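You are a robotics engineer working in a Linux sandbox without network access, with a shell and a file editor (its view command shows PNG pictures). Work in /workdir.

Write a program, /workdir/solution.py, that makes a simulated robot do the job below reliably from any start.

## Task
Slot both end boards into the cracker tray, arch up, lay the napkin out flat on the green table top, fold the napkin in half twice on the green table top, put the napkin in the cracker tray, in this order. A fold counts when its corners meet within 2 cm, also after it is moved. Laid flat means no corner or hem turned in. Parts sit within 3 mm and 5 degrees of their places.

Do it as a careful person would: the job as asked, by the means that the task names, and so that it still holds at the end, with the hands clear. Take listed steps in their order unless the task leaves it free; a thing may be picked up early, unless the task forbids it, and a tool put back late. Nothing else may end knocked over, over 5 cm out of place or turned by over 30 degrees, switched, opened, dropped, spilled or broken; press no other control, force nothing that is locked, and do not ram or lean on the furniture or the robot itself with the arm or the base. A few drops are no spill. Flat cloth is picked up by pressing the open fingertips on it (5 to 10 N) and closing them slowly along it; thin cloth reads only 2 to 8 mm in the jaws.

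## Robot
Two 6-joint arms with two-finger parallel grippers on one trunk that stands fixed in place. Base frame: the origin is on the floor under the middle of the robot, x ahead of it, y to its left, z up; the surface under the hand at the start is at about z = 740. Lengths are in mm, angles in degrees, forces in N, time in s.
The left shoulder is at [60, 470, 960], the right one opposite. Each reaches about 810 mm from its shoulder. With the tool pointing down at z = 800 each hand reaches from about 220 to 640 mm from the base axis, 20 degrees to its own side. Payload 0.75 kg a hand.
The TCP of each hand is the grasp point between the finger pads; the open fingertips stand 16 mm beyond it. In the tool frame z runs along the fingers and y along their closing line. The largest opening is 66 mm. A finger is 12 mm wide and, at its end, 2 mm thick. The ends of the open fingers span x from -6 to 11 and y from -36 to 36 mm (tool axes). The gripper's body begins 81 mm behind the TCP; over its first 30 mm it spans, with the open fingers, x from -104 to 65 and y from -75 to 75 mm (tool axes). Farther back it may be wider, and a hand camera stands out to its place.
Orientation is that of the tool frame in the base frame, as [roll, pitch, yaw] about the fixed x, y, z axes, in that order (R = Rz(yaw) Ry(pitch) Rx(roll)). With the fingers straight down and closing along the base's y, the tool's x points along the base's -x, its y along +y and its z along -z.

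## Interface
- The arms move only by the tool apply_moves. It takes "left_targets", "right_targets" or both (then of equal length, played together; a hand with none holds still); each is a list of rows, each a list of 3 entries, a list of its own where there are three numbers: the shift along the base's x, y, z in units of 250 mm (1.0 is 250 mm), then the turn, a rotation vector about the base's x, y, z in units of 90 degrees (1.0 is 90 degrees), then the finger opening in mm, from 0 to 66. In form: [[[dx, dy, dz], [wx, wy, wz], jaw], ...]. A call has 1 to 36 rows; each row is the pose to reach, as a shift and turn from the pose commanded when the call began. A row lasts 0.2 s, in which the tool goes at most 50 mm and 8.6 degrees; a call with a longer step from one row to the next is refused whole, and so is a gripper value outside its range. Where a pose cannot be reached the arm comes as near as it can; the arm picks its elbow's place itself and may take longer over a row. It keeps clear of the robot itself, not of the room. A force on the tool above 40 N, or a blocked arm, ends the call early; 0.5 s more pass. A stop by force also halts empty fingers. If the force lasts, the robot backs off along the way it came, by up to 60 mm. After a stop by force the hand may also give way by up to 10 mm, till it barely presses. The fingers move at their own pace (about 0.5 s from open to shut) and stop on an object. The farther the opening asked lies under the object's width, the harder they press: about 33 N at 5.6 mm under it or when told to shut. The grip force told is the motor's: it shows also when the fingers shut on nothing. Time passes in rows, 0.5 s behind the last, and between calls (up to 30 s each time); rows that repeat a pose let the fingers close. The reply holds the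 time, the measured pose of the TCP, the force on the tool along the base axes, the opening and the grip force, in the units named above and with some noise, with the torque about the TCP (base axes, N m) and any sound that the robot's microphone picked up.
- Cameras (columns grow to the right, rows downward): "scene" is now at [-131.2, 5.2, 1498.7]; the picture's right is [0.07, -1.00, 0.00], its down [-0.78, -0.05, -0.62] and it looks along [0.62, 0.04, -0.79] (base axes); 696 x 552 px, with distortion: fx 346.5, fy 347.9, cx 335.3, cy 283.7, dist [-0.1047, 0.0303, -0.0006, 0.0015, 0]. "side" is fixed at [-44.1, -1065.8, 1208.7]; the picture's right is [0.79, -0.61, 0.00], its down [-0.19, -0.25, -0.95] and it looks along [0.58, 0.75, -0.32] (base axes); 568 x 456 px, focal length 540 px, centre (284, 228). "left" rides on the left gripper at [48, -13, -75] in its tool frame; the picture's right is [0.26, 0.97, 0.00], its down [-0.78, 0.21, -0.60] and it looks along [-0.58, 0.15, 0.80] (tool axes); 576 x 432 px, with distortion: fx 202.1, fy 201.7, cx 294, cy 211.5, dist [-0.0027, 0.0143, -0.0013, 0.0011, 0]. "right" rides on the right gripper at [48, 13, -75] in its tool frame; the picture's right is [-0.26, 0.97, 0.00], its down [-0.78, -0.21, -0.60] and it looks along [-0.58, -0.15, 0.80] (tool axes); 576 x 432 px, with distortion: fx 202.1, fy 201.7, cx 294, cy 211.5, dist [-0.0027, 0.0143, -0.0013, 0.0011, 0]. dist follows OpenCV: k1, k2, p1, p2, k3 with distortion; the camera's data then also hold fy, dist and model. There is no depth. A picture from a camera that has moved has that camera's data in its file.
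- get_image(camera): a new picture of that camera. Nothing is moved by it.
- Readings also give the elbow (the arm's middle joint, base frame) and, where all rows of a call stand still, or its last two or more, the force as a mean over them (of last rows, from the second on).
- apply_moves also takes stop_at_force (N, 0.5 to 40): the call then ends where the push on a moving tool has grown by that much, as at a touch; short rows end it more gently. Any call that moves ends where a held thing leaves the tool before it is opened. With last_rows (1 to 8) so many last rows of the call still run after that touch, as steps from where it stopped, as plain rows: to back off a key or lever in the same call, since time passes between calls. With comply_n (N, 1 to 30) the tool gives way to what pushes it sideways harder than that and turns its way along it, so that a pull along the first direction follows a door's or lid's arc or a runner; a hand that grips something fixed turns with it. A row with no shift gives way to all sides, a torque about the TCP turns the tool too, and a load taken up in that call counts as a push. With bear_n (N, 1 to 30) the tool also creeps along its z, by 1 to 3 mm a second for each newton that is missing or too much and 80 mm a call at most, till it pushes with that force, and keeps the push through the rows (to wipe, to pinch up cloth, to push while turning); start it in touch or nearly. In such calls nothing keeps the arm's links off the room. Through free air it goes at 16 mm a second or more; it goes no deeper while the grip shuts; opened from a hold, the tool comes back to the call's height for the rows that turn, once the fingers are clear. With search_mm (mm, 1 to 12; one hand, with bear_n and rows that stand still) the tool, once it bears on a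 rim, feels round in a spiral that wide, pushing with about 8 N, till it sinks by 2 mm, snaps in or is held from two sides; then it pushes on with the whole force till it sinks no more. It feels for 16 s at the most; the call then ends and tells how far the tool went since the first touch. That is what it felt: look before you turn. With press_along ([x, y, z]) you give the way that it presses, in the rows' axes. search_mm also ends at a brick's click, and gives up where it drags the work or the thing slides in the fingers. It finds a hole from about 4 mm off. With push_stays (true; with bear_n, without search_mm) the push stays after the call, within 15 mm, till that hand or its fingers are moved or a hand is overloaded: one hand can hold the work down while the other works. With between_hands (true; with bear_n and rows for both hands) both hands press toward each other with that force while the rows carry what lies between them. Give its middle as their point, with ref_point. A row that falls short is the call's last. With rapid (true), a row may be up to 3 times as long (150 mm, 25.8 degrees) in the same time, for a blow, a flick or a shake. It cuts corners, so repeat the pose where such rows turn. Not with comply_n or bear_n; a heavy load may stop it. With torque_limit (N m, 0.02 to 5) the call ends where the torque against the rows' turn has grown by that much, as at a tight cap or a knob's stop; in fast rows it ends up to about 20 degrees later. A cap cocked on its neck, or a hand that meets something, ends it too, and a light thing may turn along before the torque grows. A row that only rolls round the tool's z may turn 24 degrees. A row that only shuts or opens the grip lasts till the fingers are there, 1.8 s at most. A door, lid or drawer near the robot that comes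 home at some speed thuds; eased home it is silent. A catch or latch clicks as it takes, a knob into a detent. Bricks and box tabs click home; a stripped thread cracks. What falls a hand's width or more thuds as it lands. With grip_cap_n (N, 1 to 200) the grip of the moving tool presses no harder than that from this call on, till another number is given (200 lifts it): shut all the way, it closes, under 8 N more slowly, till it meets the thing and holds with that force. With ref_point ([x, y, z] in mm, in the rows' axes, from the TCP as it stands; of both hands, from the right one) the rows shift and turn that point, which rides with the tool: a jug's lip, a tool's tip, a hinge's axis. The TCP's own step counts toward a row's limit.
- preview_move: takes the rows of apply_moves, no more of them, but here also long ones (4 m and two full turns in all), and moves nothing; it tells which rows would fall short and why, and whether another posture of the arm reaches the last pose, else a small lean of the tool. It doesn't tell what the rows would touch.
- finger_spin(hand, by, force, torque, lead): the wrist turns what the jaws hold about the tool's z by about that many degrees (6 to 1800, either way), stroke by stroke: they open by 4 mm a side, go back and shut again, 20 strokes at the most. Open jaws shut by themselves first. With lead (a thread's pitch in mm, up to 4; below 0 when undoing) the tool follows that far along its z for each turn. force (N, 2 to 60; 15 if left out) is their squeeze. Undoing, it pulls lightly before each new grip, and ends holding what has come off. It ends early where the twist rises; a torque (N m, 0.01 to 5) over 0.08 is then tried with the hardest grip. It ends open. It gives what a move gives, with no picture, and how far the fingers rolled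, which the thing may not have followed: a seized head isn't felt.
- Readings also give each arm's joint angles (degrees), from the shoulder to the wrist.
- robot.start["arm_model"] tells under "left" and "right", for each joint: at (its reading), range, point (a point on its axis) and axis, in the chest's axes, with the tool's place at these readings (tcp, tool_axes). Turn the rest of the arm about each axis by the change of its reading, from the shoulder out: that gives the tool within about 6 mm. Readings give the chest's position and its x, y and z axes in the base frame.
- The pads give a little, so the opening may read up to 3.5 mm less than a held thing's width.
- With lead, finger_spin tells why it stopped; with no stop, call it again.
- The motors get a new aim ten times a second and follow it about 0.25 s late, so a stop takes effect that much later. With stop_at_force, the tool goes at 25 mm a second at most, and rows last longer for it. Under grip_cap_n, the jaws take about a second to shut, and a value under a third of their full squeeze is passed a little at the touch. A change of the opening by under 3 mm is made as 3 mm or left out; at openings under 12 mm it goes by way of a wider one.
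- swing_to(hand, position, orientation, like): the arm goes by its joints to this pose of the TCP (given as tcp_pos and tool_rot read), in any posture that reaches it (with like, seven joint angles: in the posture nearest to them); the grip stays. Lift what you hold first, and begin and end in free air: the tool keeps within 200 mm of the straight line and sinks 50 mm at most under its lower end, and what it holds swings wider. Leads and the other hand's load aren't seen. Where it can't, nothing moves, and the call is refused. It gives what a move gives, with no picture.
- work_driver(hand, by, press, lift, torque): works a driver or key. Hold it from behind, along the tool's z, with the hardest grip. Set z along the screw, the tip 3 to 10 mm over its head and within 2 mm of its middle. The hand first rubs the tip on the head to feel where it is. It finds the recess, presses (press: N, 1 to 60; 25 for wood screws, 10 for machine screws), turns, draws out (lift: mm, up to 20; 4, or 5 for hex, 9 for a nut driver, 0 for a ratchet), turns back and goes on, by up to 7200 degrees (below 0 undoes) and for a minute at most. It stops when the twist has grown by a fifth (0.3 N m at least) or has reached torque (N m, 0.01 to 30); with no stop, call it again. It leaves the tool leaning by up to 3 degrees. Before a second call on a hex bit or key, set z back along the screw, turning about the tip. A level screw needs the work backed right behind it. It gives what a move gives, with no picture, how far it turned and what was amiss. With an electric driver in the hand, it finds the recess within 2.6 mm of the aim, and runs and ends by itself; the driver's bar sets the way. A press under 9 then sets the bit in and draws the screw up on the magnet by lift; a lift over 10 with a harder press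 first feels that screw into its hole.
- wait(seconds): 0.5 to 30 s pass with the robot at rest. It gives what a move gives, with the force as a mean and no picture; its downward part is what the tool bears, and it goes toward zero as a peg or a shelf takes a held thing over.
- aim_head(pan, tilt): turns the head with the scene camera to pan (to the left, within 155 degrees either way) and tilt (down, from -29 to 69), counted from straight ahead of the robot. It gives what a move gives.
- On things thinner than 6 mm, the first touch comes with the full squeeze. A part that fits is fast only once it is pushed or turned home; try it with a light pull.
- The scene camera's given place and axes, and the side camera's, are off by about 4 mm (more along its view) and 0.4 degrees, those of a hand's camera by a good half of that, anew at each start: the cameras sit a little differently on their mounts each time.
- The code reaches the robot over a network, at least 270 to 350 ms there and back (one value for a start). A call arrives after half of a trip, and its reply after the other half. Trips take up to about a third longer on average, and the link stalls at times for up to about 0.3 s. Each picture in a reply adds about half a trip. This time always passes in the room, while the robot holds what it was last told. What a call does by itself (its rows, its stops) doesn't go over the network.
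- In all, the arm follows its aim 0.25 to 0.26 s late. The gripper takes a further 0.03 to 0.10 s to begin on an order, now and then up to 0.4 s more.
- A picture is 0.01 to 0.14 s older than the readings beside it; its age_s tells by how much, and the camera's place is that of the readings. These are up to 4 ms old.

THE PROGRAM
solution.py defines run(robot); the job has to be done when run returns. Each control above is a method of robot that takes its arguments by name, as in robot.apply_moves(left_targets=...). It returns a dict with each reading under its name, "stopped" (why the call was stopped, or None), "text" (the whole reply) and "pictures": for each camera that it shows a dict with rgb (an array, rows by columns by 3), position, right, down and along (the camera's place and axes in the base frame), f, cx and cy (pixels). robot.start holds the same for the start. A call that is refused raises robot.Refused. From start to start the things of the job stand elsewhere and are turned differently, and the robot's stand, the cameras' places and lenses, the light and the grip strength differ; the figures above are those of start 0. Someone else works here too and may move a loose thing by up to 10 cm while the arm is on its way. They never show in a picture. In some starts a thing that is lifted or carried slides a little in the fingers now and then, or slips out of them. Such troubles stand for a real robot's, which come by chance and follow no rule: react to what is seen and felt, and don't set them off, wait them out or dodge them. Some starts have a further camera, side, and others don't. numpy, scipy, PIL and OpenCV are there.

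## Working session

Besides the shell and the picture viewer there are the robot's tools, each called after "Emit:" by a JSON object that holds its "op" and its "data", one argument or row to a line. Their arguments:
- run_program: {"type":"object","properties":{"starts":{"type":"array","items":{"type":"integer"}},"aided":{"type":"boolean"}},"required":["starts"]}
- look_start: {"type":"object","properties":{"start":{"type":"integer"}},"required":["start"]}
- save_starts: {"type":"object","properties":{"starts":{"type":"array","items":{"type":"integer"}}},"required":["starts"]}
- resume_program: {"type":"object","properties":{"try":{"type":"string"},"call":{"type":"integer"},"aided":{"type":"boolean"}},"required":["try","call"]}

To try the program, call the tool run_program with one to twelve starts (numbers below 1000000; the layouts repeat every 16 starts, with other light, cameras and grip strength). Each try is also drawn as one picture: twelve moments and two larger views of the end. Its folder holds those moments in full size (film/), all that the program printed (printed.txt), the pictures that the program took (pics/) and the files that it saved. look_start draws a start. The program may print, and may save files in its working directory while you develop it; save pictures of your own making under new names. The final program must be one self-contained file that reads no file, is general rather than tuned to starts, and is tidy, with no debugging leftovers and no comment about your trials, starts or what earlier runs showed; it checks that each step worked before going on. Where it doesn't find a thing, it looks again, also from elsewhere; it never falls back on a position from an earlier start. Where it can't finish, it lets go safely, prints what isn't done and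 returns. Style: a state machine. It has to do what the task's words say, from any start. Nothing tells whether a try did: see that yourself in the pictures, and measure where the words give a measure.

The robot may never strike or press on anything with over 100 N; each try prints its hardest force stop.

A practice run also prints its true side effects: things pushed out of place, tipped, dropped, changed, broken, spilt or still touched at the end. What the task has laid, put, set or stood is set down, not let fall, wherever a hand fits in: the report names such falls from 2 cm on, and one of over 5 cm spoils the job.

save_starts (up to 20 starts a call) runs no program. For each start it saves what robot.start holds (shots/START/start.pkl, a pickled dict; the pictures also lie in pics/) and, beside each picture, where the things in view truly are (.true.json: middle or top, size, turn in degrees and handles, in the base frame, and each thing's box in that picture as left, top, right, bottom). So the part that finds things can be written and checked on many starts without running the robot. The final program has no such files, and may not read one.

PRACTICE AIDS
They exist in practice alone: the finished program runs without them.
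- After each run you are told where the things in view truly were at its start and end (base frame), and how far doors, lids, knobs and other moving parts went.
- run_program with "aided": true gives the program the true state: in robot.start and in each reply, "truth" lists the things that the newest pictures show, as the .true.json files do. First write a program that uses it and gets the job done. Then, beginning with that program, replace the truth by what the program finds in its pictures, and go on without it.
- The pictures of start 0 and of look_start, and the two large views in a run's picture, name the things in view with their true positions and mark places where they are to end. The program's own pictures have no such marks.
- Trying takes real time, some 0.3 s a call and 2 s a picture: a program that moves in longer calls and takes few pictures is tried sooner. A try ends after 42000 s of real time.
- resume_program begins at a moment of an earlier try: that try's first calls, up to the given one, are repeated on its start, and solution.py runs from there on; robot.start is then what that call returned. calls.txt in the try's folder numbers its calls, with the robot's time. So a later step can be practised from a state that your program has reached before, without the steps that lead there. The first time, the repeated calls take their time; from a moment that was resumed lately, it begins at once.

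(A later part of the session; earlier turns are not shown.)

```bash
cd /workdir; cat src/i_hands.py src/g_cloth.py
```

```text
# ---------------------------------------------------------------- handling cloth

PINCH_FORCE, THINNEST_CLOTH, THICKEST_CLOTH, LAYER_GAP, HEM_DIP = 12.0, 1.0, 16.0, 0.9, 5.0


def holds_cloth(arm):
    return arm.jaw == 0 and THINNEST_CLOTH < arm.gap <= THICKEST_CLOTH


class Hands:
    """What the fingers do with cloth."""

    def __init__(self, rig):
        self.rig = rig

    def approach(self, poses, jaw):
        self.hover(poses, jaw)
        self.lower(poses)

    def hover(self, poses, jaw):
        """Takes the hands over these poses: together, or one by one where they get in each other's way."""
        goals = {arm: shifted(T, UP * 45) for arm, T in poses.items()}
        try:
            self.rig.travel(goals, jaw=jaw, height=860)
        except Setback:
            self.rig.park(*goals)
            for arm, T in goals.items():
                self.rig.travel({arm: T}, jaw=jaw, height=860)

    def lower(self, poses):
        self.rig.move({arm: shifted(T, UP * (arm.floor + 12)) for arm, T in poses.items()}, speed=120)
        self.rig.move({arm: shifted(T, UP * (arm.floor + 3)) for arm, T in poses.items()}, speed=50)

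    def feel_floor(self, arms):
        """Notes the height at which the fingertips read when they bear on the table."""
        for arm in arms:
            edge = apply(arm.pose, box([-1.0, 9.4], [0.0], [TIP]))[:, 2].min() - TABLE_Z - 0.5
            arm.floor = float(np.clip(edge, -7.0, arm.floor + 4.0))

    def bear(self, rows, force):
        """Bears on the table through rows of (pose, opening) for each arm."""
        return self.rig.play({arm: [(arm.joints(T), jaw) for T, jaw in steps] for arm, steps in rows.items()},
                             bear_n=force, press_along=DOWN)

    @staticmethod
    def righted(arm, angle):
        """The arm's pose, tipped by as much of this angle as a row and the arm's reach allow."""
        poses = (tipped(arm.pose, part * np.clip(angle, -7, 7)) for part in (1.0, 0.7, 0.4))
        return next((T for T in poses if arm.slack(T) > 0), arm.pose)

    def pinch(self, arms, gap, force, creep=(0.0, 0.0, 0.0)):
        """Bears on the cloth with both open fingertips alike and shuts them; returns the arms that hold nothing."""
        self.bear({arm: [(arm.pose, gap)] * 3 for arm in arms}, force)
        level = {arm: self.righted(arm, -1.3 * tilt_of(arm.pose)) for arm in arms}
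        self.bear({arm: [(T, gap)] * 3 + [(shifted(T, creep), 0.0)] for arm, T in level.items()}, force)
        if any(arm.gap > THICKEST_CLOTH for arm in arms):
            self.bear({arm: [(arm.pose, 0.0)] for arm in arms}, force)
        self.feel_floor(arms)
        return [arm for arm in arms if not holds_cloth(arm)]

    def take(self, poses):
        """Pinches the cloth with these poses and lifts it a little; a hand that misses tries once more."""
        self.approach(poses, PINCH_GAP)
        empty = self.pinch(poses, PINCH_GAP, PINCH_FORCE)
        if empty:
            self.bear({arm: [(arm.pose, PINCH_GAP + 8)] for arm in empty}, 6)
            empty = self.pinch(empty, PINCH_GAP + 8, PINCH_FORCE + 4)
        if empty:
            self.unpinch(poses)
            raise Setback("the fingers did not get hold of the napkin")
        self.follow({arm: [shifted(arm.pose, UP * 18)] for arm in poses}, speed=80)

    def bite(self, arm, T, corner, outward):
        """Sets the fingertips on the bare table on either side of a corner, shuts them on all its layers and lifts it a little."""
        self.hover({arm: T}, WIDE_GAP)
        corner = find_corner(self.rig.look(arm), corner + UP * (arm.floor + 2), outward)
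        if corner is None:
            raise Setback("the napkin's corner is not where it was")
        aim = goal = corner - outward * BITE_DEPTH
        for attempt in range(4):
            if attempt:
                self.rig.move({arm: shifted(arm.pose, UP * 16)}, speed=50)
            T = shifted(T, (aim - tip_of(T)) * [1, 1, 0])
            self.lower({arm: T})
            self.rig.settle({arm: shifted(T, UP * (arm.floor + 3))}, 2.0, 1)
            self.bear({arm: [(arm.pose, WIDE_GAP)] * 3}, 6)
            miss = (arm.tip - goal) * [1, 1, 0]
            if abs(np.cross(miss, outward)[2]) - miss @ outward < 4.5 and miss @ outward < 5:
                break
            aim = aim - 0.6 * miss
        if self.pinch([arm], WIDE_GAP, PINCH_FORCE, -5 * outward):
            raise Setback("the fingers did not get hold of the napkin's corner")
        self.follow({arm: [shifted(arm.pose, UP * 22)]}, speed=80)

    def twist(self, arm, first, last):
        """Turns the cloth on the table under both open fingertips."""
        self.approach({arm: first}, WIDE_GAP)
        self.bear({arm: [(arm.pose, WIDE_GAP)] * 3}, 4)
        self.bear({arm: [(self.righted(arm, -1.3 * tilt_of(arm.pose)), WIDE_GAP)] * 2}, 4)
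        self.rig.move({arm: shifted(last, UP * (arm.pose[2, 3] - first[2, 3]))}, speed=80, hold=1, bear_n=4, press_along=DOWN)
        self.rise([arm])

    def follow(self, paths, first=0, last=None, **options):
        """Moves along a stretch of planned paths with the cloth in the fingers."""
        reply = self.rig.move({arm: path[first:last] for arm, path in paths.items()}, **options)
        if not all(map(holds_cloth, paths)):
            raise Setback("the napkin slipped from the fingers")
        if reply["stopped"] or any(apart(arm.pose, path[first:last][-1])[0] > 40 for arm, path in paths.items()):
            raise Setback("the hands fell short with the napkin")

    def lay_fold(self, paths):
        """Lifts cloth by its fold line, lets it come to rest and lays it down."""
        self.follow(paths, 0, -4, speed=130, hold=3)
        self.follow(paths, -4, None, speed=110)

    def lay_out(self, paths, travel):
        """Lays down cloth that hangs from near its leading end, and draws that straight with the leading fingertips."""
        self.follow(paths, 0, -6, speed=130, hold=3)
        self.follow(paths, -6, -3, speed=110)
        self.follow(paths, -3, -1, speed=60)
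        self.bear({arm: [(arm.pose, 0.0)] * 2 for arm in paths}, 4)
        rows = {}
        for arm, (*_, down, end) in paths.items():
            first = self.righted(arm, -HEM_DIP * np.sign(down[:3, 1] @ travel) - tilt_of(arm.pose))
            end = shifted(end, UP * (tip_of(first) - tip_of(end))[2])
            last = next((T for T in [tipped(end, tilt_of(first) - tilt_of(end))] if arm.slack(T) > 0), end)
            rows[arm] = [(first, 0.0)] + [(blend(first, last, part), DRAW_GAP) for part in (0, 0.25, 0.5, 0.75, 1, 1)]
        self.bear(rows, 4)
        self.rise(paths)

    def stretch(self, moving, holding):
        """Draws one hand away from the other until the cloth between them is taut."""
        pair = Pair({arm: arm.pose for arm in (moving, holding)})
        outward = pair.outward(moving)
        if pair.span < WHOLE_SPAN - 20:
            self.rig.move({moving: [shifted(moving.pose, outward * step) for step in (-8, 3)]}, speed=50, hold=1)
            self.rig.move({moving: shifted(moving.pose, outward * (WHOLE_SPAN - pair.span))}, speed=25, stop_at_force=5)
        if not (holds_cloth(moving) and holds_cloth(holding)):
            raise Setback("the napkin slipped from the fingers")

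    def rise(self, arms, sweep=(0.0, 0.0, 0.0)):
        if arms:
            self.rig.move({arm: [arm.nearest(shifted(arm.pose, sweep + UP * height)) for height in (6, 70)] for arm in arms},
                          speed=110)

    def release(self, arms, sweep=(0.0, 0.0, 0.0)):
        """Opens the fingers a little and draws them off the cloth."""
        if arms:
            self.rig.grip(arms, 16.0)
        self.rise(arms, sweep)

    def unpinch(self, arms):
        """Opens the fingers on the table, so that they smooth out what they had drawn up, and lifts them."""
        self.bear({arm: [(arm.pose, 0.0)] * 2 + [(arm.pose, PINCH_GAP)] for arm in arms}, 5)
        self.rise(arms)

    def draw(self, strokes):
        """Sets the fingertips on the cloth and slides it along the table: for each arm a first pose and a shift."""
        self.approach({arm: first for arm, (first, _) in strokes.items()}, STROKE_GAP)
        self.bear({arm: [(arm.pose, STROKE_GAP)] * 2 for arm in strokes}, 4)
        self.rig.move({arm: shifted(arm.pose, shift) for arm, (_, shift) in strokes.items()},
                      speed=100, hold=1, bear_n=4, press_along=DOWN)
        self.rise(strokes)


# ---------------------------------------------------------------- the napkin as the scene camera shows it

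SIDE, CHECK_PERIOD = 340.0, 29.8


class Cloth:
    """The napkin's outline on the table, the four straight sides that fit it best, and the run of its checks."""

    def __init__(self, table):
        self.chart = table.chart
        self.outline = self.find_outline(table)
        mask = np.zeros(table.cloth.shape, np.uint8)
        mask = cv2.fillPoly(mask, [np.round(self.chart.cells(self.outline)[:, ::-1] * 16).astype(np.int32)], 1, shift=4) > 0
        self.points = self.chart.place(np.argwhere(mask))
        self.share = cv2.contourArea(self.outline[:, :2].astype(np.float32)) / SIDE ** 2
        self.middle = self.points.mean(axis=0)
        self.depth = self.chart.cell * (depth_in(mask) - np.where(mask, 1, 0))
        self.hull = np.sort(spatial.ConvexHull(self.outline[:, :2]).vertices)
        self.grain = self.find_grain(table.yellow, mask)
        self.corners, self.ragged = self.fit_sides()
        self.lengths = np.linalg.norm(np.roll(self.corners, -1, axis=0) - self.corners, axis=1)
        self.blunt = spatial.distance.cdist(self.corners, self.outline).min(axis=1)
        self.peaks = self.outline[(self.outline @ (self.corners - np.roll(self.corners, 2, axis=0)).T).argmax(axis=0)]
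        self.skew = np.linalg.norm(self.corners[0] - self.corners[2]) - np.linalg.norm(self.corners[1] - self.corners[3])

    def find_outline(self, table):
        """Points round the cloth, counter-clockwise, where the picture's red falls off most steeply."""
        contour = max(cv2.findContours(table.cloth.astype(np.uint8), cv2.RETR_LIST, cv2.CHAIN_APPROX_NONE)[0], key=len)
        contour = contour[:, 0, ::-1].copy()
        rough = self.chart.place(contour if cv2.contourArea(contour, oriented=True) > 0 else contour[::-1])
        rough = ndimage.gaussian_filter1d(rough, 1.0, axis=0, mode="wrap")
        outward = np.cross(ndimage.gaussian_filter1d(rough, 2.0, axis=0, order=1, mode="wrap"), UP)
        outward /= np.linalg.norm(outward, axis=1, keepdims=True) + 1e-9
        steps = np.arange(-8.0, 4.1)
        red = self.chart.value(table.red, (rough[:, None] + steps[:, None] * outward[:, None]).reshape(-1, 3))
        fall = np.maximum(-np.diff(red.reshape(len(rough), -1), axis=1), 0) ** 2 + 1e-5
        fall = ndimage.gaussian_filter1d(fall, 1.0, axis=0, mode="wrap")
        return rough + outward * (fall @ (steps[1:] - 0.5) / fall.sum(axis=1))[:, None]

    def find_grain(self, yellow, mask):
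        """Per cell a complex number: its angle is four times the checks' bearing, its size (to 1) how plain they are."""
        window = ndimage.find_objects(mask.astype(np.uint8))[0]
        inside, x, y = grown(mask, -1)[window], self.chart.x[window], self.chart.y[window]

        def mean(image):
            return cv2.GaussianBlur((image * inside).astype(np.float32), (0, 0), 17 / self.chart.cell)

        weight = mean(1.0) + 1e-3
        signal, grain = yellow[window] - mean(yellow[window]) / weight, np.zeros(mask.shape, complex)
        for angle in range(0, 180, 10):
            phase = 2 * math.pi / CHECK_PERIOD * (x * heading(angle)[0] + y * heading(angle)[1])
            power = mean(signal * np.cos(phase)) ** 2 + mean(signal * np.sin(phase)) ** 2
            grain[window] += power * np.exp(4j * math.radians(angle))
        grain[window] /= weight * mean(signal ** 2) + 1e-6
        return grain

    def fit_sides(self):
        """Corners (counter-clockwise from near right), and how far the outline strays from the side after each."""
        yaw = wrap(cv2.minAreaRect(self.outline[self.hull, :2].astype(np.float32))[2], 90)
        normals = np.array([heading(yaw - 90 + 90 * k) for k in range(4)])
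        behind = (self.outline @ normals.T).max(axis=0) - self.outline @ normals.T
        lines, ragged = [], []
        for k, normal in enumerate(normals):
            along = np.cross(UP, normal)
            points = self.outline[behind.argmin(axis=1) == k]
            if len(points) < 8:
                points = self.outline[np.argsort(behind[:, k])[:8]]
            u, v = points @ along, points @ normal
            slope, level = 0.0, np.percentile(v, 70)
            for scale in (12, 6, 3, 2):
                slope, level = np.polyfit(u, v, 1, w=1 / (1 + ((v - slope * u - level) / scale) ** 2))
            slope = np.clip(slope, -0.6, 0.6)
            lines.append(np.r_[(normal - slope * along)[:2], level])
            ragged.append(np.percentile(np.abs(v - slope * u - level), 97))
        lines = np.array(lines)
        corners = [np.linalg.solve(lines[[k - 1, k], :2], lines[[k - 1, k], 2]) for k in range(4)]
        return np.c_[corners, np.full(4, TABLE_Z)], np.array(ragged)

    @property
    def nearly_open(self):
        return self.share > 0.8 and self.lengths.min() > 260 and self.blunt.max() < 45

    def flaws(self, front):
        """How far the napkin is from lying flat and square behind this front line; under 1 it does."""
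        return max((SIDE - self.lengths.min()) / 8, self.blunt.max() / 10, self.ragged.max() / 8, abs(self.skew) / 14,
                   (1 - self.share) / 0.03, (front + 8 - self.outline[:, 0].min()) / 4)

    @property
    def folded(self):
        """Whether the outline is that of the napkin folded twice, with no layer standing out."""
        return (np.abs(self.lengths - SIDE / 2 - 2).max() < 19 and self.ragged.max() < 14 and self.blunt.max() < 24
                and abs(self.skew) < 28)

    def corner_toward(self, direction):
        """The corner that points this way most nearly, and the direction in which it does."""
        k = np.argmax(self.corners @ direction)
        return self.corners[k], unit(self.corners[k] - self.corners[k - 2])

    def tips(self):
        """Indices of the outline's points at which its convex hull turns."""
        kept = self.hull
        while len(kept) > 3:
            before, here, after = (self.outline[np.roll(kept, step)] for step in (1, 0, -1))
            areas = np.cross(here - before, after - here)[:, 2]
            if np.min(areas / np.linalg.norm(after - before, axis=1)) > 6:
                break
            kept = np.delete(kept, np.argmin(areas / np.linalg.norm(after - before, axis=1)))
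        return kept

    def edges(self, leading):
        """(cost, start, end) of stretches of the outline, counter-clockwise; the more like a whole hem, the cheaper."""
        found = []
        for i, j in itertools.permutations(self.tips(), 2):
            a, b = self.outline[i], self.outline[j]
            length, along = np.linalg.norm(b - a), unit(b - a)
            outward = np.cross(along, UP)
            off = (np.roll(self.outline, -i, axis=0)[:(j - i) % len(self.outline) + 1] - a) @ outward
            if not 140 < length < 420 or off.max() > 50:
                continue
            strip = a + np.linspace(0.1, 0.9, 12)[:, None] * (b - a) - 16 * outward
            turned = (self.grain * np.exp(-4j * math.radians(bearing(along)))).real
            beyond = np.mean(np.abs((self.points[::7] - (a + b) / 2) @ along) > length / 2 + 10)
            found.append((abs(length - SIDE) / (20 if self.nearly_open else 45) + np.mean(np.maximum(off, -0.6 * off)) / 5 + 6 * beyond
                          + 2.5 * (1 - min(self.chart.value(turned, strip).mean(), 1)) + 2 * max(outward @ leading, 0), a, b))
        return sorted(found, key=lambda edge: edge[0])

    def spot(self, target, along, gap, margin):
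        """The point nearest the target at which both open fingertips stand this far inside the outline."""
        steps = np.arange(-90, 91, 2.0)
        points = (target + np.stack(np.meshgrid(steps, steps, [0.0]), axis=-1)).reshape(-1, 3)
        depth = [self.chart.value(self.depth, points + part * gap / 2 * heading(along)) for part in (-1, 0, 1)]
        points = points[np.min(depth, axis=0) >= margin]
        return points[np.linalg.norm(points - target, axis=1).argmin()] if len(points) else None


def find_hem(shot, point, outward):
    """(normal, distance from the origin) of the cloth's outermost edge near a point on its level; or None."""
    u, v = np.meshgrid(np.arange(-26, 27, 2.0), np.arange(-24, 24.1, 0.5), indexing="ij")
    along = np.cross(UP, outward)
    pixels = shot.pixels((point + u[..., None] * along + v[..., None] * outward).reshape(-1, 3)).reshape(*u.shape, 2)
    cloth = np.clip((shot.sample(shot.red, pixels) - 0.04) / 0.09, 0, 1)
    seen = shot.clear(pixels) & (shot.sample(shot.light, pixels) > 0.2)
    step = ndimage.correlate1d(cloth, np.array([1, 1, 1, 0, -1, -1, -1]) / 3, axis=1)
    step = np.where(ndimage.minimum_filter1d(seen, 7, axis=1), step, 0)
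    rows = np.flatnonzero(step.max(axis=1) > 0.45)
    if len(rows) < 8:
        return None
    u, v = u[rows, 0], v[0, step[rows].argmax(axis=1)]
    slope, level = 0.0, np.median(v)
    for scale in (4.0, 2.0, 1.5):
        slope, level = np.polyfit(u, v, 1, w=1 / (1 + ((v - slope * u - level) / scale) ** 2))
    normal = outward - np.clip(slope, -0.2, 0.2) * along
    return normal, normal @ point + level


def find_corner(shot, corner, outward):
    """Where the two hems meet in a close view of a corner that is expected here and points this way; or None."""
    normals = [rot_z(side) @ outward for side in (45, -45)]
    for _ in range(2):
        hems = [find_hem(shot, corner - 34 * other, normal) for normal, other in (normals, normals[::-1])]
        if None in hems:
            return None
        corner = np.r_[np.linalg.solve([normal[:2] for normal, _ in hems], [level for _, level in hems]), corner[2]]
    return corner
```

```bash
cd /workdir; cat src/e_reach.py; cat dev/e45.py
```

```text
# ---------------------------------------------------------------- the table at one look, and where the hands can go

PLATFORM_X, PLATFORM_TOP, NEAREST_TOUCH, LOW_THINGS = 176.0, 828.0, 230.0, 68.0
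DOWN = [0.0, 0.0, -1.0]
WIDE_GAP, PINCH_GAP, STROKE_GAP = 66.0, 46.0, 12.0


def tip_pose(point, yaw, lean=0.0, toward=None):
    """Like tool_pose, for the point between the fingertips."""
    return tool_pose(point, yaw, lean, toward) @ pose([-PAD_X, 0, -TIP])


def touch_pose(point, yaw, lean, toward, gap):
    """Like tool_pose, for the lowest part of the fingertips."""
    T = tool_pose((0, 0, 0), yaw, lean, toward)
    return shifted(T, point - touch_of(T, gap))


def touch_of(T, gap=0.0):
    ends = apply(T, box([-1.0, 9.4], [-gap / 2, gap / 2], [TIP]))
    return ends[ends[:, 2] < ends[:, 2].min() + 0.3].mean(axis=0)


def tip_of(T):
    return apply(T, [PAD_X, 0, TIP])


def tilt_of(T):
    """By how many degrees the fingertip on the tool's +y side stands higher than the other."""
    return math.degrees(math.asin(T[2, 1]))


def about_tips(T, swing):
    """The pose turned about its fingertips by a rotation vector."""
    return pose(tip_of(T) + turn(swing) @ (T[:3, 3] - tip_of(T)), turn(swing) @ T[:3, :3])


def tipped(T, angle):
    """The pose with its tilt grown by this angle."""
    return about_tips(T, unit(np.cross(T[:3, 1], UP)) * angle)


def hand_points(gap):
    """Points on the outside of the hand behind the fingertips, in the tool's axes."""
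    half, carriers = gap / 2, min(gap / 2 + 56, 75)
    return np.vstack([box([-8, 16], [-half - 11, half + 11], [-5]), box([-17, 23], [-half - 24, half + 24], [-30]),
                      box([-25, 31], [-carriers, 0, carriers], [-48]), box([70], [-25, 0, 25], [-72, -110]),
                      box([-35, -20, 15, 32, 47, 62], [-76, -38, 0, 38, 76], [-78]), box([-35, 62], [-76, 0, 76], [-110]),
                      box([-88, -70, -52], [-35, 0, 35], [-92]), box([-106], [-35, 0, 35], [-92, -130, -170, -215])])


def depth_in(mask):
    """For each cell, how many cells it lies inside the mask; below 0 outside."""
    return ndimage.distance_transform_edt(mask) - ndimage.distance_transform_edt(~mask)


def cloth_mask(shot, chart, z, allowed):
    """The chart's cells that the gingham covers: its yellow checks and what is not green round them."""
    pixels = chart.pixels(shot, z)
    red, yellow, light = (shot.sample(image, pixels) for image in (shot.red, shot.yellow, shot.light))
    other = (red > 0.095) & (red < 0.42) & (light * np.exp(red) > 0.8) & shot.clear(pixels) & allowed
    checks = other & (yellow > 0.3)
    pale = other & (red < 0.24) & (light > 0.7)
    near = 18 / chart.cell
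    other = grown(grown(other, 2), -2)
    parts = patches(grown(checks & grown(pale, near), 1.9 * near) & grown(other, -2))
    if not parts:
        return None
    core = max(parts, key=lambda part: np.sum(part & checks))
    if np.sum(core & checks) * chart.cell ** 2 < 250:
        return None
    return ndimage.binary_fill_holes(grown(core, 3) & other)


class Table:
    """The table top in a picture of the scene camera: the napkin, the free space and the height of all else."""

    def __init__(self, shot, tray):
        self.chart = chart = Chart((60, 960), (-760, 760), 2.0)
        green, top = table_region(shot, chart)
        pixels = chart.pixels(shot, TABLE_Z)
        light, self.yellow = shot.sample(shot.light, pixels), shot.sample(shot.yellow, pixels)
        self.red = shot.sample(shot.rgb[..., 0], pixels) / shot.table_rgb[0]
        lit = (green & (light > 0.8)).sum(axis=1)
        self.near = chart.x[np.argmax(lit > 0.45 * np.maximum(green.sum(axis=1), 200)), 0]
        top &= chart.x >= self.near
        rim = apply(tray, box([-127, 127], [-130, 130], [0, 45]))
        beside = ~chart.polygon(np.vstack([rim, shot.on_level(shot.pixels(rim))]))
        self.cloth = cloth_mask(shot, chart, TABLE_Z + 1, grown(top, 12) & beside)
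        self.stowed = cloth_mask(shot, chart, TABLE_Z + 14, chart.polygon(apply(tray, box([-104, 104], [-104, 104], [0]))))
        free = green | ~shot.clear(pixels) | (False if self.cloth is None else grown(self.cloth, 4))
        free = grown(grown(free, 4), -4) & beside & top
        front = (chart.x < self.near + 8) & (chart.y < chart.y[top].max() - 10)
        self.berth = chart.cell * depth_in(free | front & beside)
        depth = chart.cell * ndimage.distance_transform_edt(~(free | front))
        paper = grown(grown(~free & (self.yellow < -0.09) & (light > 0.85), -3), 24)
        height = np.where(paper | ~top, np.minimum(3.3 * depth, 280), np.minimum(8 * depth, LOW_THINGS))
        height[~beside] = WALL_TOP
        along, aside = np.abs(apply(inverse(tray), chart.place(np.moveaxis(np.indices(height.shape), 0, -1)))[..., :2]).transpose(2, 0, 1)
        arch = TRAY_FLOOR + np.interp(along, [50, BOARD_HALF], [BOARD_HEIGHT, 36])
        height = np.select([(along < BOARD_HALF) & (np.abs(aside - SLOT_Y) < 4), (along < 112) & (aside < 131), (along < 129) & (aside < 132)],
                           [arch, TRAY_FLOOR, WALL_TOP], height)
        height[chart.x < PLATFORM_X] = PLATFORM_TOP - TABLE_Z
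        self.height = TABLE_Z + ndimage.maximum_filter(height, 7)

    def at(self, image, points):
        cells = np.clip(self.chart.cells(points).round().astype(int), 0, np.array(image.shape) - 1)
        return image[cells[..., 0], cells[..., 1]]

    def admits(self, T, gap):
        """Whether a hand at this pose keeps clear of the table and of what stands on it."""
        points = apply(T, hand_points(gap))
        return np.all(points[:, 2] > self.at(self.height, points) + 4)

    def crowding(self, points, margin, front):
        """By how many mm each set of points comes too near to other things, and reaches over this front line."""
        return (np.maximum(margin - self.at(self.berth, points).min(axis=-1), 0),
                np.maximum(front - points[..., 0].min(axis=-1), 0))

    def bears(self, arm, T, gap):
        """The arm's slack for setting the fingertips down in this pose; below 0 if it cannot."""
        if tip_of(T)[0] < max(NEAREST_TOUCH, self.near + 4):
            return -1.0
        slack = min(arm.slack(T), arm.slack(shifted(T, UP * 45))) - 3
        return slack if slack < 0 or self.admits(T, gap) else -1.0

    def stances(self, arm, point, along, gap=PINCH_GAP, level=0.0):
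        """(cost, pose) for both open fingertips on the table about a point, closing along a bearing."""
        found = []
        for yaw, lean in itertools.product((along + 90, along - 90), range(-45, 46, 5)):
            T = touch_pose(np.array([point[0], point[1], TABLE_Z + level]), yaw, lean, yaw, gap)
            slack = self.bears(arm, T, gap)
            if slack > 0:
                found.append(((lean / 25) ** 2 + effort(arm, T, slack), T))
        return found

    def holds(self, arm, point, yaw, last, twist):
        """(cost, pose) for the shut fingertips at a point in the air, as upright as may be, coming from the last pose."""
        found, outward = [], bearing(np.asarray(point) - SHOULDER[arm.name])
        roll, low = arm.joints(last)[5], point[2] < TABLE_Z + 25
        leans = [(0, 0, 0)] + [(0, lean, outward + side) for lean in range(8, 81, 8)
                               for side in (0, -35, 35, -70, 70, -120, 120, 180) if abs(side) < 60 or lean < 40]
        leans += [(off, lean, yaw + off + side) for lean in range(6, 49, 6) for side in (0, 180)
                  for off in ({0, -twist, twist, -twist / 2, twist / 2} if low else (0,))]
        for off, lean, toward in leans:
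            T = tip_pose(point, yaw + off, lean, toward)
            slack = arm.slack(T)
            if slack > 4 and abs(arm.joints(T)[5] - roll) < 120 and self.admits(T, PINCH_GAP if low else STROKE_GAP):
                found.append((lean / 30 + abs(off) / 40 + apart(T, last)[1] / 60 + max(14 - slack, 0) / 4
                              + 2 * (low and askew(T)), T))
        return found

    def carry(self, start, stations, twist=0.0):
        """Paths of poses from the start poses through stations (per arm: fingertip point and yaw), or None."""
        paths, last = {arm: [] for arm in start}, start
        for station in stations:
            found = best_together({arm: self.holds(arm, *station[arm], last[arm], twist) for arm in start}, 12)
            if found is None or any(arm.slack(blend(last[arm], T, part)) < 1
                                    for arm, T in found[1].items() for part in (0.25, 0.5, 0.75)):
                return None
            last = found[1]
            for arm, T in last.items():
                paths[arm].append(T)
        return paths

    def strokes(self, arm, start, end):
        """(cost, first pose) for fingertips that slide over the table from one point to another."""
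        found = []
        outward = bearing(max(start - SHOULDER[arm.name], end - SHOULDER[arm.name], key=np.linalg.norm))
        for off, lean, side in itertools.product((0, -40, 40, -80, 80), range(0, 55, 9), (0, -45, 45, 180)):
            first = touch_pose(start, outward + 180 + off, lean, outward + side, STROKE_GAP)
            slack = self.bears(arm, shifted(first, end - start), STROKE_GAP) if lean or not side else -1.0
            for part in (0, 0.5):
                slack = slack if slack < 0 else min(slack, self.bears(arm, shifted(first, part * (end - start)), STROKE_GAP))
            if slack > 0:
                found.append(((lean / 25) ** 2 + (off / 90) ** 2 + max(11 - slack, 0) / 6, first))
        return found


def effort(arm, T, slack):
    """A cost for a pose near the end of the arm's reach or of its wrist's roll."""
    return max(11 - slack, 0) / 6 + (max(abs(arm.joints(T)[5]) - 100, 0) / 50) ** 2


def askew(T):
    return abs(tilt_of(T)) > 0.6


def hands_apart(poses, gap):
    if len(poses) < 2:
        return True
    wrists = [apply(T, box([0], [0], [-115, -145, -175, -WRIST_TO_TCP])) for T in poses]
    bodies = [apply(T, hand_points(gap)) for T in poses]
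    return math.dist(wrists[0][-1], wrists[1][-1]) > 185 and all(spatial.distance.cdist(a, b).min() > least for a, b, least in (
        (*bodies, 34), (wrists[0], bodies[1], 63), (wrists[1], bodies[0], 63)))


def best_together(options, gap):
    """The cheapest (cost, pose per arm) of each arm's options with which the hands keep apart, or None."""
    lists = [sorted(found, key=lambda option: option[0])[:24] for found in options.values()]
    for choice in sorted(itertools.product(*lists), key=lambda choice: sum(option[0] for option in choice)):
        if hands_apart([option[1] for option in choice], gap):
            return sum(option[0] for option in choice), {arm: option[1] for arm, option in zip(options, choice)}
    return None
def say(tag,J,*arms):
    for a in arms: J.rig.look(a)
    note(tag,st(J.arms),naps())
def slide(J,starts,shift):
    choice=best_together({arm:J.table.strokes(arm,p,p+shift) for arm,p in zip(J.arms,starts)},STROKE_GAP)
    if choice is None: raise Setback('no stroke')
    J.hands.draw({arm:(T,shift) for arm,T in choice[1].items()})
def iron(J,over):
    c=J.cloth.corners; near=J.table.near; front=max(NEAREST_TOUCH,near+14)+6
    x=(c[0,0]+c[3,0])/2; d=x-(near-over)
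    slide(J,[np.array([front+d,c[3,1]-45,TABLE_Z]),np.array([front+d,c[0,1]+45,TABLE_Z])],np.array([-d,0,0])); J.view_napkin(); print('push',naps()[-52:])
    starts=[J.cloth.spot(J.cloth.peaks[k],0,0,16) for k in (2,1)]
    slide(J,starts,np.array([near+30+346-np.mean(J.cloth.peaks[1:3,0]),0,0])); J.view_napkin(); print('pull',naps()[-52:],'%.1f'%J.cloth.flaws(near))
def experiment(R):
    J=Job(R); restorejob(J,'/workdir/runs/026_start0/state_59.pkl'); J.view_napkin()
    Cloth.edges=lambda c,l:[(0.0,c.peaks[3],c.peaks[0])]
    for margin in (24,):
        J.setbacks['hang']=0; globals()['CORNER_INSET']=margin
        J.hang(); J.view_napkin(); print('hang',naps()[-52:],'%.1f'%J.cloth.flaws(J.table.near)); iron(J,50)
```

```bash
cd /workdir; cat src/c_robot.py; sed -n 1,214p src/d_survey.py
```

```text
# ---------------------------------------------------------------- the robot

class Setback(Exception):
    """A step did not work out; the state machine looks again and decides what to do."""


JOINT_AXES = (2, 1, 1, 2, 1, 2)
JOINT_GIVE = np.array([0.046, 0.016, 0.021, 0.0, 0.0, 0.0])
PAD_X = 4.2
CAMERA_AT = np.array([48.0, 0.0, -75.0])
BLADE = np.vstack([box([-1.0, 9.4], [0.0, 0.8], [TIP]),
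                   [[-17.2, 4.4, -30], [22.5, 4.4, -30], [-13.0, 20.0, -30], [17.4, 23.5, -30]]])
FINGER_COVER = [np.vstack([box([-1, 10], [0, 2], [TIP]), box([-25], [6, 12], [-54]),
                           box([22], [4, 24], [-32]), box([24], [4, 30], [-62])]),
                np.vstack([box([-25, 22], [6, 58], [-70, -40]), box([31], [8, 44], [-70, -46])])]
HAND_COVER = [box([-35, 65], [-78, 78], [-125, -68]), box([-110, 40], [-35, 35], [-215, -100])]


def command_for(q, side):
    """What the soft joints must be told so as to stand at q, on this side (-1 to 1) of their dead bands."""
    upper = rot_y(q[1])
    fore = upper @ rot_y(q[2])
    levers = np.array([upper[0] @ UPPER_ARM, FOREARM * fore[0, 2],
                       WRIST_TO_TCP * (fore @ rot_z(q[3]) @ rot_y(q[4]))[0, 2]]) / FOREARM
    shoulder, elbow = levers @ [1.0, 0.7, 0.3], levers @ [0.0, 1.0, 0.45]
    return q - [0, shoulder, 0.68 * elbow, 0, 0, 0] + side * [0.25, 0.18 + 0.43 * abs(shoulder), 0.5, 0.15, 0.22, 0.2]


def finger_parts(parts, gap):
    return [(part + [0, gap / 2, 0]) * [1, side, 1] for side in (1, -1) for part in parts]


def tool_pose(point, yaw, lean=0.0, toward=None):
    """The tool with its x toward the bearing yaw and its fingers leaning toward another (or the same) bearing."""
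    toward = yaw if toward is None else toward
    return pose(point, turn(-heading(toward + 90) * lean) @ rot_z(yaw + 180) @ rot_y(180))


def tool_yaw(T):
    """The yaw that tool_pose was given for this pose."""
    axis = np.cross(T[:3, 2], -UP)
    return yaw_of(turn(unit(axis) * math.degrees(math.acos(np.clip(-T[2, 2], -1, 1)))) @ T[:3, :3])


def viewing_pose(target, eye, yaw, slant=0.0):
    """The tool with its camera at eye and the target this many degrees off the fingers' line, toward the tool's -x."""
    start = tool_pose((0, 0, 0), yaw, -slant, yaw + 180)[:3, :3]
    have, want = start @ rot_y(-slant)[:, 2], unit(np.asarray(target) - eye)
    rotation = turn(unit(np.cross(have, want)) * math.degrees(math.acos(np.clip(have @ want, -1, 1)))) @ start
    return pose(eye - rotation @ CAMERA_AT, rotation)


def camera_pose(picture):
    u, _, v = np.linalg.svd(np.column_stack([picture["right"], picture["down"], picture["along"]]))
    return pose(picture["position"], u @ v)


class Arm:
    """One arm: its readings, and what is known about the errors in them."""

    def __init__(self, name, reply):
        self.name, self.jaw = name, 66.0
        self.offsets, self.mount = np.zeros(6), np.eye(4)
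        self.side, self.floor, self.pressing = np.zeros(6), 0.0, False
        self.read(reply)

    def read(self, reply):
        rotation = Rotation.from_euler("xyz", reply[self.name + "_tool_rot"], degrees=True).as_matrix()
        self.reading = pose(reply[self.name + "_tcp_pos"], rotation)
        self.gap, self.force = reply[self.name + "_finger_gap"], np.array(reply[self.name + "_force"], float)
        told = np.delete(reply[self.name + "_joint angles"], 2) * ([-1, 1, 1, -1, 1, -1] if self.name == "left" else 1)
        exact = joints_for(self.name, self.reading)
        self.q = exact if exact is not None and np.abs(exact - told).max() < 1.5 else told

    @property
    def pose(self):
        return forward(self.name, self.q + self.offsets)

    @property
    def tip(self):
        return apply(self.pose, [PAD_X, 0, TIP])

    def joints(self, T):
        q = joints_for(self.name, T)
        if q is None:
            raise Setback(f"a pose is out of the {self.name} arm's reach")
        return q - self.offsets

    def commanded(self):
        """The pose that the arm has been told, which lies inside the table while it bears on that."""
        if not self.pressing:
            return forward(self.name, command_for(self.q, self.side))
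        levers = np.array([forward(self.name, self.q + step)[:3, 3] - self.reading[:3, 3] for step in np.eye(6)])
        return forward(self.name, command_for(self.q, np.zeros(6)) - JOINT_GIVE * (levers @ self.force))

    def lead(self, rows):
        """The poses to command for rows of (joint angles, opening), each joint led through its dead band."""
        last, commands = self.q, []
        for q, jaw in rows:
            push = np.clip(np.abs(q - last) / 0.08 - 0.5, 0, 1)
            self.side, last = self.side + push * (np.sign(q - last) - self.side), np.where(push > 0, q, last)
            commands.append((forward(self.name, command_for(q, self.side)), jaw))
        return commands

    def slack(self, T):
        """Degrees left to the nearest joint's end or the wrist's straight posture; below 0 out of reach."""
        q = joints_for(self.name, T)
        if q is None:
            return -90.0
        q = q - self.offsets
        return min(np.min(q - JOINT_LOW), np.min(JOINT_HIGH - q), q[4] - 8.0)

    def nearest(self, T):
        """This pose, leaning outward as much as it takes to bring it within reach."""
        axis = -heading(bearing(T[:3, 3] - SHOULDER[self.name]) + 90)
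        leaning = (pose(T[:3, 3], turn(axis * lean) @ T[:3, :3]) for lean in (0, 4, 8, -8, 14, -14, 22, 32))
        return next((P for P in leaning if self.slack(P) > 1), T)

    def route(self, A, B):
        """Poses from A to B that turn about the vertical, the way that the wrist allows."""
        a, b = self.joints(A), self.joints(B)
        likely = (b - a) @ [1, 0, 0, -0.5, 0, -1]
        swing, poses = likely + wrap(tool_yaw(B) - tool_yaw(A) - likely), [A]
        for part in (0.2, 0.4, 0.6, 0.8):
            T = blend(A @ pose(rotation=A[:3, :3].T @ rot_z(part * swing) @ A[:3, :3]),
                      B @ pose(rotation=B[:3, :3].T @ rot_z((part - 1) * swing) @ B[:3, :3]), part)
            inward, plain = heading(bearing(SHOULDER[self.name] - T[:3, 3])), a + part * (b - a)
            nearer = (shifted(T, inward * step) for step in (0, 15, 30, 60, 90))
            poses.append(next((P for P in nearer if self.slack(P) > 1 and np.abs(self.joints(P) - plain).max() < 60),
                              forward(self.name, plain + self.offsets)))
        return poses + [B]

    def covers(self):
        """Convex hulls round the arm's links, in the base frame."""
        q = self.q + self.offsets
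        upper = pose(SHOULDER[self.name], rot_z(q[0]) @ rot_y(q[1]))
        fore = upper @ pose(UPPER_ARM, rot_y(q[2]))
        return ([apply(upper, box([-35, 35], [-55, 55], [-60, 330])),
                 apply(fore, box([-35, 35], [-50, 50], [-90, 130])), apply(fore, box([-38, 38], [-35, 35], [130, 330]))]
                + [apply(self.pose, part) for part in HAND_COVER + finger_parts(FINGER_COVER, self.gap)])


class Rig:
    """Moves the arms to true poses and takes pictures with calibrated cameras."""

    def __init__(self, robot):
        self.robot = robot
        self.left, self.right = Arm("left", robot.start), Arm("right", robot.start)
        self.head_error, self.head_doubt = np.eye(4), (5.0, 0.4)

    def call(self, control, **arguments):
        try:
            reply = getattr(self.robot, control)(**arguments)
        except self.robot.Refused as refusal:
            raise Setback(f"{control} was refused: {refusal}") from None
        if "left_tcp_pos" in reply:
            self.left.read(reply)
            self.right.read(reply)
        return reply

    def look(self, arm=None, shift=1.0, twist=0.4):
        """A picture from an arm's camera, or from the scene camera."""
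        name = "scene" if arm is None else arm.name
        picture = self.call("get_image", camera=name)["pictures"][name]
        if arm is None:
            shot = Shot(picture, Frame(camera_pose(picture) @ self.head_error, Play(*self.head_doubt)))
        else:
            hand = Frame(arm.pose, Play(shift, twist))
            shot = Shot(picture, Frame(inverse(arm.reading) @ camera_pose(picture) @ arm.mount, parent=hand))
            shot.hand = hand
            for part in finger_parts(FINGER_COVER, arm.gap):
                shot.hide(apply(arm.pose, part), 3)
        for other in (self.left, self.right):
            for part in other.covers() if other is not arm else ():
                shot.hide(part, 2)
        shot.trim_hidden()
        return shot

    def play(self, tracks, **options):
        """Runs rows (joint angles, opening) per arm, with long steps parted and in as many calls as it takes."""
        pressing, commands = "bear_n" in options, {}
        for arm in tracks:
            arm.pressing &= not pressing
            commands[arm], arm.pressing = [(arm.commanded(), arm.jaw)], pressing
        for rows in zip(*[arm.lead(rows) for arm, rows in tracks.items()]):
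            count = math.ceil(max(np.max(np.divide(apart(done[-1][0], T), [48.0, 8.3]), initial=0.1)
                                  for done, (T, _) in zip(commands.values(), rows)))
            for done, (T, jaw) in zip(commands.values(), rows):
                done += [(blend(done[-1][0], T, (k + 1) / count), jaw) for k in range(count)]
        for first in range(0, max(map(len, commands.values())) - 1, 36):
            parts = {arm: rows[first:first + 37] for arm, rows in commands.items()}
            reply = self.call("apply_moves", **options, **{arm.name + "_targets": [
                [((T[:3, 3] - start[:3, 3]) / 250).tolist(), (turn_vector(T[:3, :3] @ start[:3, :3].T) / 90).tolist(), float(jaw)]
                for T, jaw in rows] for arm, ((start, _), *rows) in parts.items()})
            for arm, rows in parts.items():
                arm.jaw = rows[-1][1]
            if reply["stopped"] or any(apart(arm.reading, rows[-1][0])[0] > 70 for arm, rows in parts.items()):
                break
        return reply

    def move(self, paths, jaw=None, speed=170.0, hold=0, by_joints=False, **options):
        """Moves arms together along paths of true poses, at this many mm a second at most."""
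        paths = {arm: [arm.pose] + (path if isinstance(path, list) else [path]) for arm, path in paths.items()}
        tracks = {arm: [] for arm in paths}
        for leg in range(1, len(next(iter(paths.values())))):
            curves = {arm: self.curve(arm, *path[leg - 1:leg + 1], by_joints) for arm, path in paths.items()}
            count = max(self.row_count(arm, curve, speed) for arm, curve in curves.items())
            for arm, curve in curves.items():
                opening = arm.jaw if jaw is None else jaw.get(arm, arm.jaw) if isinstance(jaw, dict) else jaw
                tracks[arm] += [(curve((k + 1) / count), opening) for k in range(count)]
        return self.play({arm: rows + rows[-1:] * hold for arm, rows in tracks.items()}, **options)

    @staticmethod
    def curve(arm, A, B, by_joints):
        if by_joints:
            a, b = arm.joints(A), arm.joints(B)
            return lambda part: a + part * (b - a)
        return lambda part: arm.joints(blend(A, B, part))

    @staticmethod
    def row_count(arm, curve, speed):
        poses = [forward(arm.name, curve(part)) for part in np.linspace(0, 1, 7)]
        length, angle = 6 * np.max([apart(a, b) for a, b in zip(poses, poses[1:])], axis=0)
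        return max(math.ceil(length / min(speed * 0.2, 36.0)), math.ceil(angle / 6.2), 1)

    def settle(self, goals, within=1.5, tries=2):
        """Corrects the arms until they stand this close to their goals."""
        for _ in range(tries):
            off = {arm: T for arm, T in goals.items() if np.dot(apart(arm.pose, T), [1.0, 1.5]) > within}
            if off:
                self.move(off, speed=80)

    def travel(self, goals, jaw=None, height=900.0):
        """Takes arms to poses by way of a safe height."""
        paths = {}
        for arm, goal in goals.items():
            paths[arm] = arm.route(*(self.raised(arm, T, height) for T in (arm.pose, goal))) + [goal]
        reply = self.move(paths, jaw, by_joints=True)
        for arm, goal in goals.items():
            if reply["stopped"] or apart(arm.pose, goal)[0] > 30:
                raise Setback(f"the {arm.name} arm did not arrive")

    def park(self, *arms):
        """Takes the hands up and aside, out of the scene camera's view of the table."""
        goals = {arm: tool_pose([270, 480 if arm is self.left else -520, 1080], 180) for arm in arms}
        goals = {arm: T for arm, T in goals.items() if apart(arm.pose, T)[0] > 30}
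        try:
            if goals:
                self.travel(goals)
        except Setback:
            for arm in goals:
                away = unit((arm.pose[:3, 3] - (self.right if arm is self.left else self.left).pose[:3, 3]) * [0.3, 1, 0])
                self.move({arm: [arm.nearest(shifted(arm.pose, away * step + UP * step / 3)) for step in (45, 90)]})
            for arm, T in goals.items():
                self.travel({arm: T})

    @staticmethod
    def raised(arm, T, height):
        for part in (1.0, 0.75, 0.5, 0.25):
            higher = shifted(T, UP * part * max(height - T[2, 3], 0))
            if arm.slack(higher) > 0:
                return higher
        return T

    def grip(self, arms, jaw, **options):
        """Opens or shuts the fingers where the hands stand."""
        return self.play({arm: [(arm.q, jaw)] * 2 for arm in arms}, **options)


# ---------------------------------------------------------------- the things, and finding them

WALL_TOP, TRAY_FLOOR, SLOT_Y, TRAY_INSIDE = 42.0, 8.0, 116.0, 104.0
BOARD_HALF, BOARD_HEIGHT, RACK_FLOOR, RACK_PITCH = 114.0, 58.0, 6.0, 22.0


def tray_parts():
    parts = [box([-125, 125], [-128, 128], [0, TRAY_FLOOR])]
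    for sx in (1, -1):
        parts.append(box([115 * sx, 125 * sx], [-128, 128], [0, WALL_TOP]))
        for sy in (1, -1):
            for back, face, lip in ((128, 121.9, 123.9), (104, 110.1, 108.1)):
                xs = [107 * sx, 116 * sx]
                parts.append(np.vstack([box(xs, [back * sy, face * sy], [1, WALL_TOP - 6]),
                                        box(xs, [back * sy, lip * sy], [WALL_TOP])]))
    return parts


TRAY = Solid(tray_parts())
BOARD = Solid([np.vstack([box([-BOARD_HALF, BOARD_HALF], [-5, 5], [0, 36]),
                          box([-50, 50], [-5, 5], [BOARD_HEIGHT])])], 4.0)
RACK = Solid([box([-60, 60], [-38, 38], [0, RACK_FLOOR])]
             + [box([-60, 60], ys, [0, 18]) for ys in ([-38, -28.3], [-15.7, 15.7], [28.3, 38])])


class Chart:
    """A level grid over the table, with rows along x and columns along y."""

    def __init__(self, x=(150, 1000), y=(-700, 750), cell=3.0):
        self.origin, self.cell = np.array([x[0], y[0]], float), cell
        self.x, self.y = np.meshgrid(np.arange(*x, cell), np.arange(*y, cell), indexing="ij")

    def pixels(self, shot, z):
        points = np.c_[self.x.ravel(), self.y.ravel(), np.full(self.x.size, z)]
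        return shot.pixels(points).reshape(*self.x.shape, 2)

    def place(self, cells, z=TABLE_Z):
        """Base-frame points of (row, column) pairs."""
        cells = np.asarray(cells, float)
        return np.concatenate([self.origin + cells * self.cell, np.full(cells.shape[:-1] + (1,), z)], axis=-1)

    def cells(self, points):
        return (np.asarray(points, float)[..., :2] - self.origin) / self.cell

    def value(self, image, points):
        return ndimage.map_coordinates(np.asarray(image, np.float32), self.cells(points).T, order=1)

    def polygon(self, points):
        """The cells within the convex hull of these points."""
        mask = np.zeros(self.x.shape, np.uint8)
        cv2.fillConvexPoly(mask, cv2.convexHull(np.round(self.cells(points)[:, ::-1] * 16).astype(np.int32)), 1, shift=4)
        return mask > 0


def patches(mask):
    """The connected parts of a mask, the largest first."""
    labels, count = ndimage.label(mask)
    sizes = np.bincount(labels.ravel(), minlength=count + 1)[1:]
    return [labels == k + 1 for k in np.argsort(-sizes)[:8]]


def green_likeness(shot):
    sunlight = 0.3 * np.clip(shot.yellow, 0, 0.2) + 0.1 * np.clip(shot.light - 1.15, 0, 0.3)
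    return (np.clip((0.11 + sunlight - shot.red) / 0.04, 0, 1) * np.clip((shot.light - 0.3) / 0.1, 0, 1)
            * np.clip((shot.yellow + 0.2) / 0.06, 0, 1))


def table_region(shot, chart):
    """The bare green on the chart, and the whole table top that it spans."""
    pixels = chart.pixels(shot, TABLE_Z)
    green = ndimage.binary_opening((shot.sample(green_likeness(shot), pixels) > 0.5) & shot.clear(pixels), iterations=2)
    parts = patches(green)
    if not parts:
        raise Setback("the green table top is not in view")
    green = np.any([p for p in parts if p.sum() > 0.03 * parts[0].sum()], axis=0)
    corners = cv2.boxPoints(cv2.minAreaRect(np.argwhere(green).astype(np.float32)))
    return green, chart.polygon(chart.place(corners))


def on_table(T, shift=15.0, twist=5.0):
    """A frame that is free to slide and turn on the table."""
    return Frame(pose([T[0, 3], T[1, 3], TABLE_Z], rot_z(yaw_of(T))), Play([shift, shift, 0], [0, 0, twist]))


def best_fit(shots, candidates, others=(), **options):
    """Fits each candidate list of bodies, leaving the cameras as they were; returns the best list and its agreement."""
    cameras, results = [shot.frame for shot in shots], []
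    for bodies in candidates:
        for shot, camera in zip(shots, cameras):
            shot.frame = Frame(camera.world, camera.play and Play(camera.play.spread[:3], camera.play.spread[3:]))
        results.append((fit(shots, bodies, others, **options).mean(), bodies))
    for shot, camera in zip(shots, cameras):
        shot.frame = camera
    score, bodies = max(results, key=lambda result: result[0])
    return bodies, score


def rectangles(chart, votes, length, width, yaws):
    """(score, pose) of the best place at each yaw for a rectangle with votes inside it and none round it."""
    found, size = [], math.ceil((math.hypot(length, width) / 2 + 35) / chart.cell)
    for yaw in yaws:
        grid = np.stack(np.mgrid[-size:size + 1, -size:size + 1], axis=-1) * chart.cell @ rot_z(yaw)[:2, :2]
        beyond = (np.abs(grid) - [length / 2, width / 2]).max(axis=-1)
        stencil = np.where(beyond < 0, 1.0, np.where(beyond < 23, -1.2, 0)).astype(np.float32)
        score = cv2.filter2D(votes.astype(np.float32), -1, stencil, borderType=cv2.BORDER_CONSTANT)
        found.append((score.max(), pose(chart.place(np.unravel_index(score.argmax(), score.shape)), rot_z(yaw))))
    return sorted(found, key=lambda item: -item[0])


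def slot_pose(side):
    """A seated board in the tray's axes; side is -1 or 1 along the tray's y."""
    return pose([0, side * SLOT_Y, TRAY_FLOOR])


def tray_bodies(T, seated):
    """The tray near this pose, with boards in these slots."""
    frame = on_table(T)
    return [Body(TRAY, frame)] + [
        Body(BOARD, Frame(slot_pose(side), Play([0.7, 0.7, 0.2], [1, 0.1, 0.1]), frame)) for side in seated]


def find_tray(shot, seated=()):
    """The tray's pose from a picture of the whole table, or None."""
    chart = Chart(cell=5.0)
    table = ndimage.binary_dilation(table_region(shot, chart)[1], iterations=2)
    pixels = chart.pixels(shot, TABLE_Z + 20)
    votes = np.where(shot.clear(pixels), (shot.sample(wood_likeness(shot), pixels) - 0.5) * table, 0)
    T = rectangles(chart, votes, 254, 254, range(0, 90, 5))[0][1]
    quarters = (0, 90, 180, 270) if len(seated) == 1 else (0, 90)
    candidates = [tray_bodies(T @ pose(rotation=rot_z(quarter)), seated) for quarter in quarters]
    bodies, score = best_fit([shot], candidates, outline=(10, 6, 3), edge=(2, 1.5))
    return bodies[0].frame.world if score > 0.5 else None


def seated_boards(shot, tray):
    """The slots of the tray at this pose in which the picture shows a board."""
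    seated = []
    for side in (-1, 1):
        bodies = tray_bodies(tray, [side])
        if best_fit([shot], [bodies[1:]], bodies[:1], edge=(2, 1.5))[1] > 0.6:
            seated.append(side)
    return seated


def rack_bodies(T, sides):
    """The rack near this pose, with a board in these of its slots (-1 and 1 along its y)."""
    frame = on_table(T, 20, 8)
    return [Body(RACK, frame)] + [
        Body(BOARD, Frame(pose([0, side * RACK_PITCH, RACK_FLOOR]), Play([8, 0.7, 0.1], [2, 0.1, 0.3]), frame))
        for side in sides]


def find_rack(shot, sides, tray):
    """The bodies of the rack and its boards (its y points away from the robot) beside the tray's, or None."""
    chart = Chart(cell=4.0)
    pixels = chart.pixels(shot, TABLE_Z + 35)
    table = table_region(shot, chart)[1] & ~chart.polygon(apply(tray[0].frame.world, box([-135, 135], [-140, 140], [0])))
    votes = np.where(shot.clear(pixels), np.where(table, shot.sample(board_likeness(shot), pixels), 0) - 0.35, 0)
    candidates = []
    for _, T in rectangles(chart, votes, 215, 10 + 40 * len(sides), range(-180, 0, 6))[:2]:
        candidates += [rack_bodies(T @ pose([0, off - RACK_PITCH * np.mean(sides), 0]), sides) for off in (-10, 0, 10)]
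    bodies, score = best_fit([shot], candidates, tray, outline=(8, 5, 3), edge=(2, 1.5))
    return bodies if score > 0.45 else None


def measure_mount(shot, arm):
    """Where the hand's camera sits, from the fingers' outline in its picture."""
    camera, hidden = shot.frame, shot.hidden
    shot.frame, shot.hidden = Frame(camera.guess, Play([1.6, 1.6, 3.0])), np.zeros_like(hidden)
    blades = [Body(Solid([part], 2.0, above=-14.0), Frame(pose())) for part in finger_parts([BLADE], arm.gap)]
    score = fit([shot], blades, outline=(14, 8, 4), edge=(2.5, 2), likeness=finger_likeness).mean()
    change, shot.frame, shot.hidden = shot.frame.play.change[:3], camera, hidden
    return change if score > 0.45 else None


def calibrate(rig, scene, views, tray):
    """Finds joint offsets and camera mounts from views of the tray; views are (arm, joint readings, shot, mount)."""
    joints = {arm: [Play(0, np.eye(3)[axis] * spread) for axis, spread in zip(JOINT_AXES, (1.2, 0.6, 0.6, 3, 2, 3))]
              for arm in (rig.left, rig.right)}
    seen = {arm: [m for a, _, _, m in views if a is arm and m is not None] for arm in joints}
    mounts = {arm: (pose(np.median(seen[arm], axis=0)), Play([0.5, 0.5, 0.8], 0.25)) if seen[arm]
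              else (pose(), Play([1.6, 1.6, 3.0], 0.25)) for arm in joints}
    body = Body(TRAY, on_table(tray))
    targets = []
    for arm, q, shot, _ in views:
        targets.append(shot.frame.world)
        links = [pose(SHOULDER[arm.name], rot_z(q[0])), pose((0, 0, 0), rot_y(q[1])), pose(UPPER_ARM, rot_y(q[2])),
                 pose(UP * FOREARM, rot_z(q[3])), pose((0, 0, 0), rot_y(q[4])), pose((0, 0, 0), rot_z(q[5]))]
        frame = None
        for link, play in zip(links, joints[arm]):
            frame = Frame(link, play, frame)
        hand = Frame(pose(UP * WRIST_TO_TCP), Play(0.5, 0.2), frame)
        shot.frame = Frame(shot.frame.guess @ mounts[arm][0], mounts[arm][1], hand)
    scene.frame = Frame(scene.frame.guess, Play([2.5, 2.5, 5.0], 0.3))
    shots = [shot for _, _, shot, _ in views]
    measures = []
    for shot, target in zip(shots, targets):
        chain, shot.frame = shot.frame, Frame(target)
        measures.append(Edges(shot, body, [body]))
        measures[-1].seek_edge(2)
        shot.frame = chain
    for scale in (30, 8, 2):
        adjust(measures, scale)
    fit([scene], [Body(TRAY, Frame(body.frame.world))], outline=(5, 3), edge=())
    scores = fit([scene] + shots, [body], edge=(2, 1.5))
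    if scores.min() < 0.4:
        raise Setback("the views of the tray do not agree")
    for arm in joints:
        arm.offsets = np.array([play.change[3 + axis] for axis, play in zip(JOINT_AXES, joints[arm])])
        arm.mount = mounts[arm][0] @ mounts[arm][1].matrix
    rig.head_error, rig.head_doubt = scene.frame.play.matrix, (1.0, 0.12)
    return body.frame.world
```

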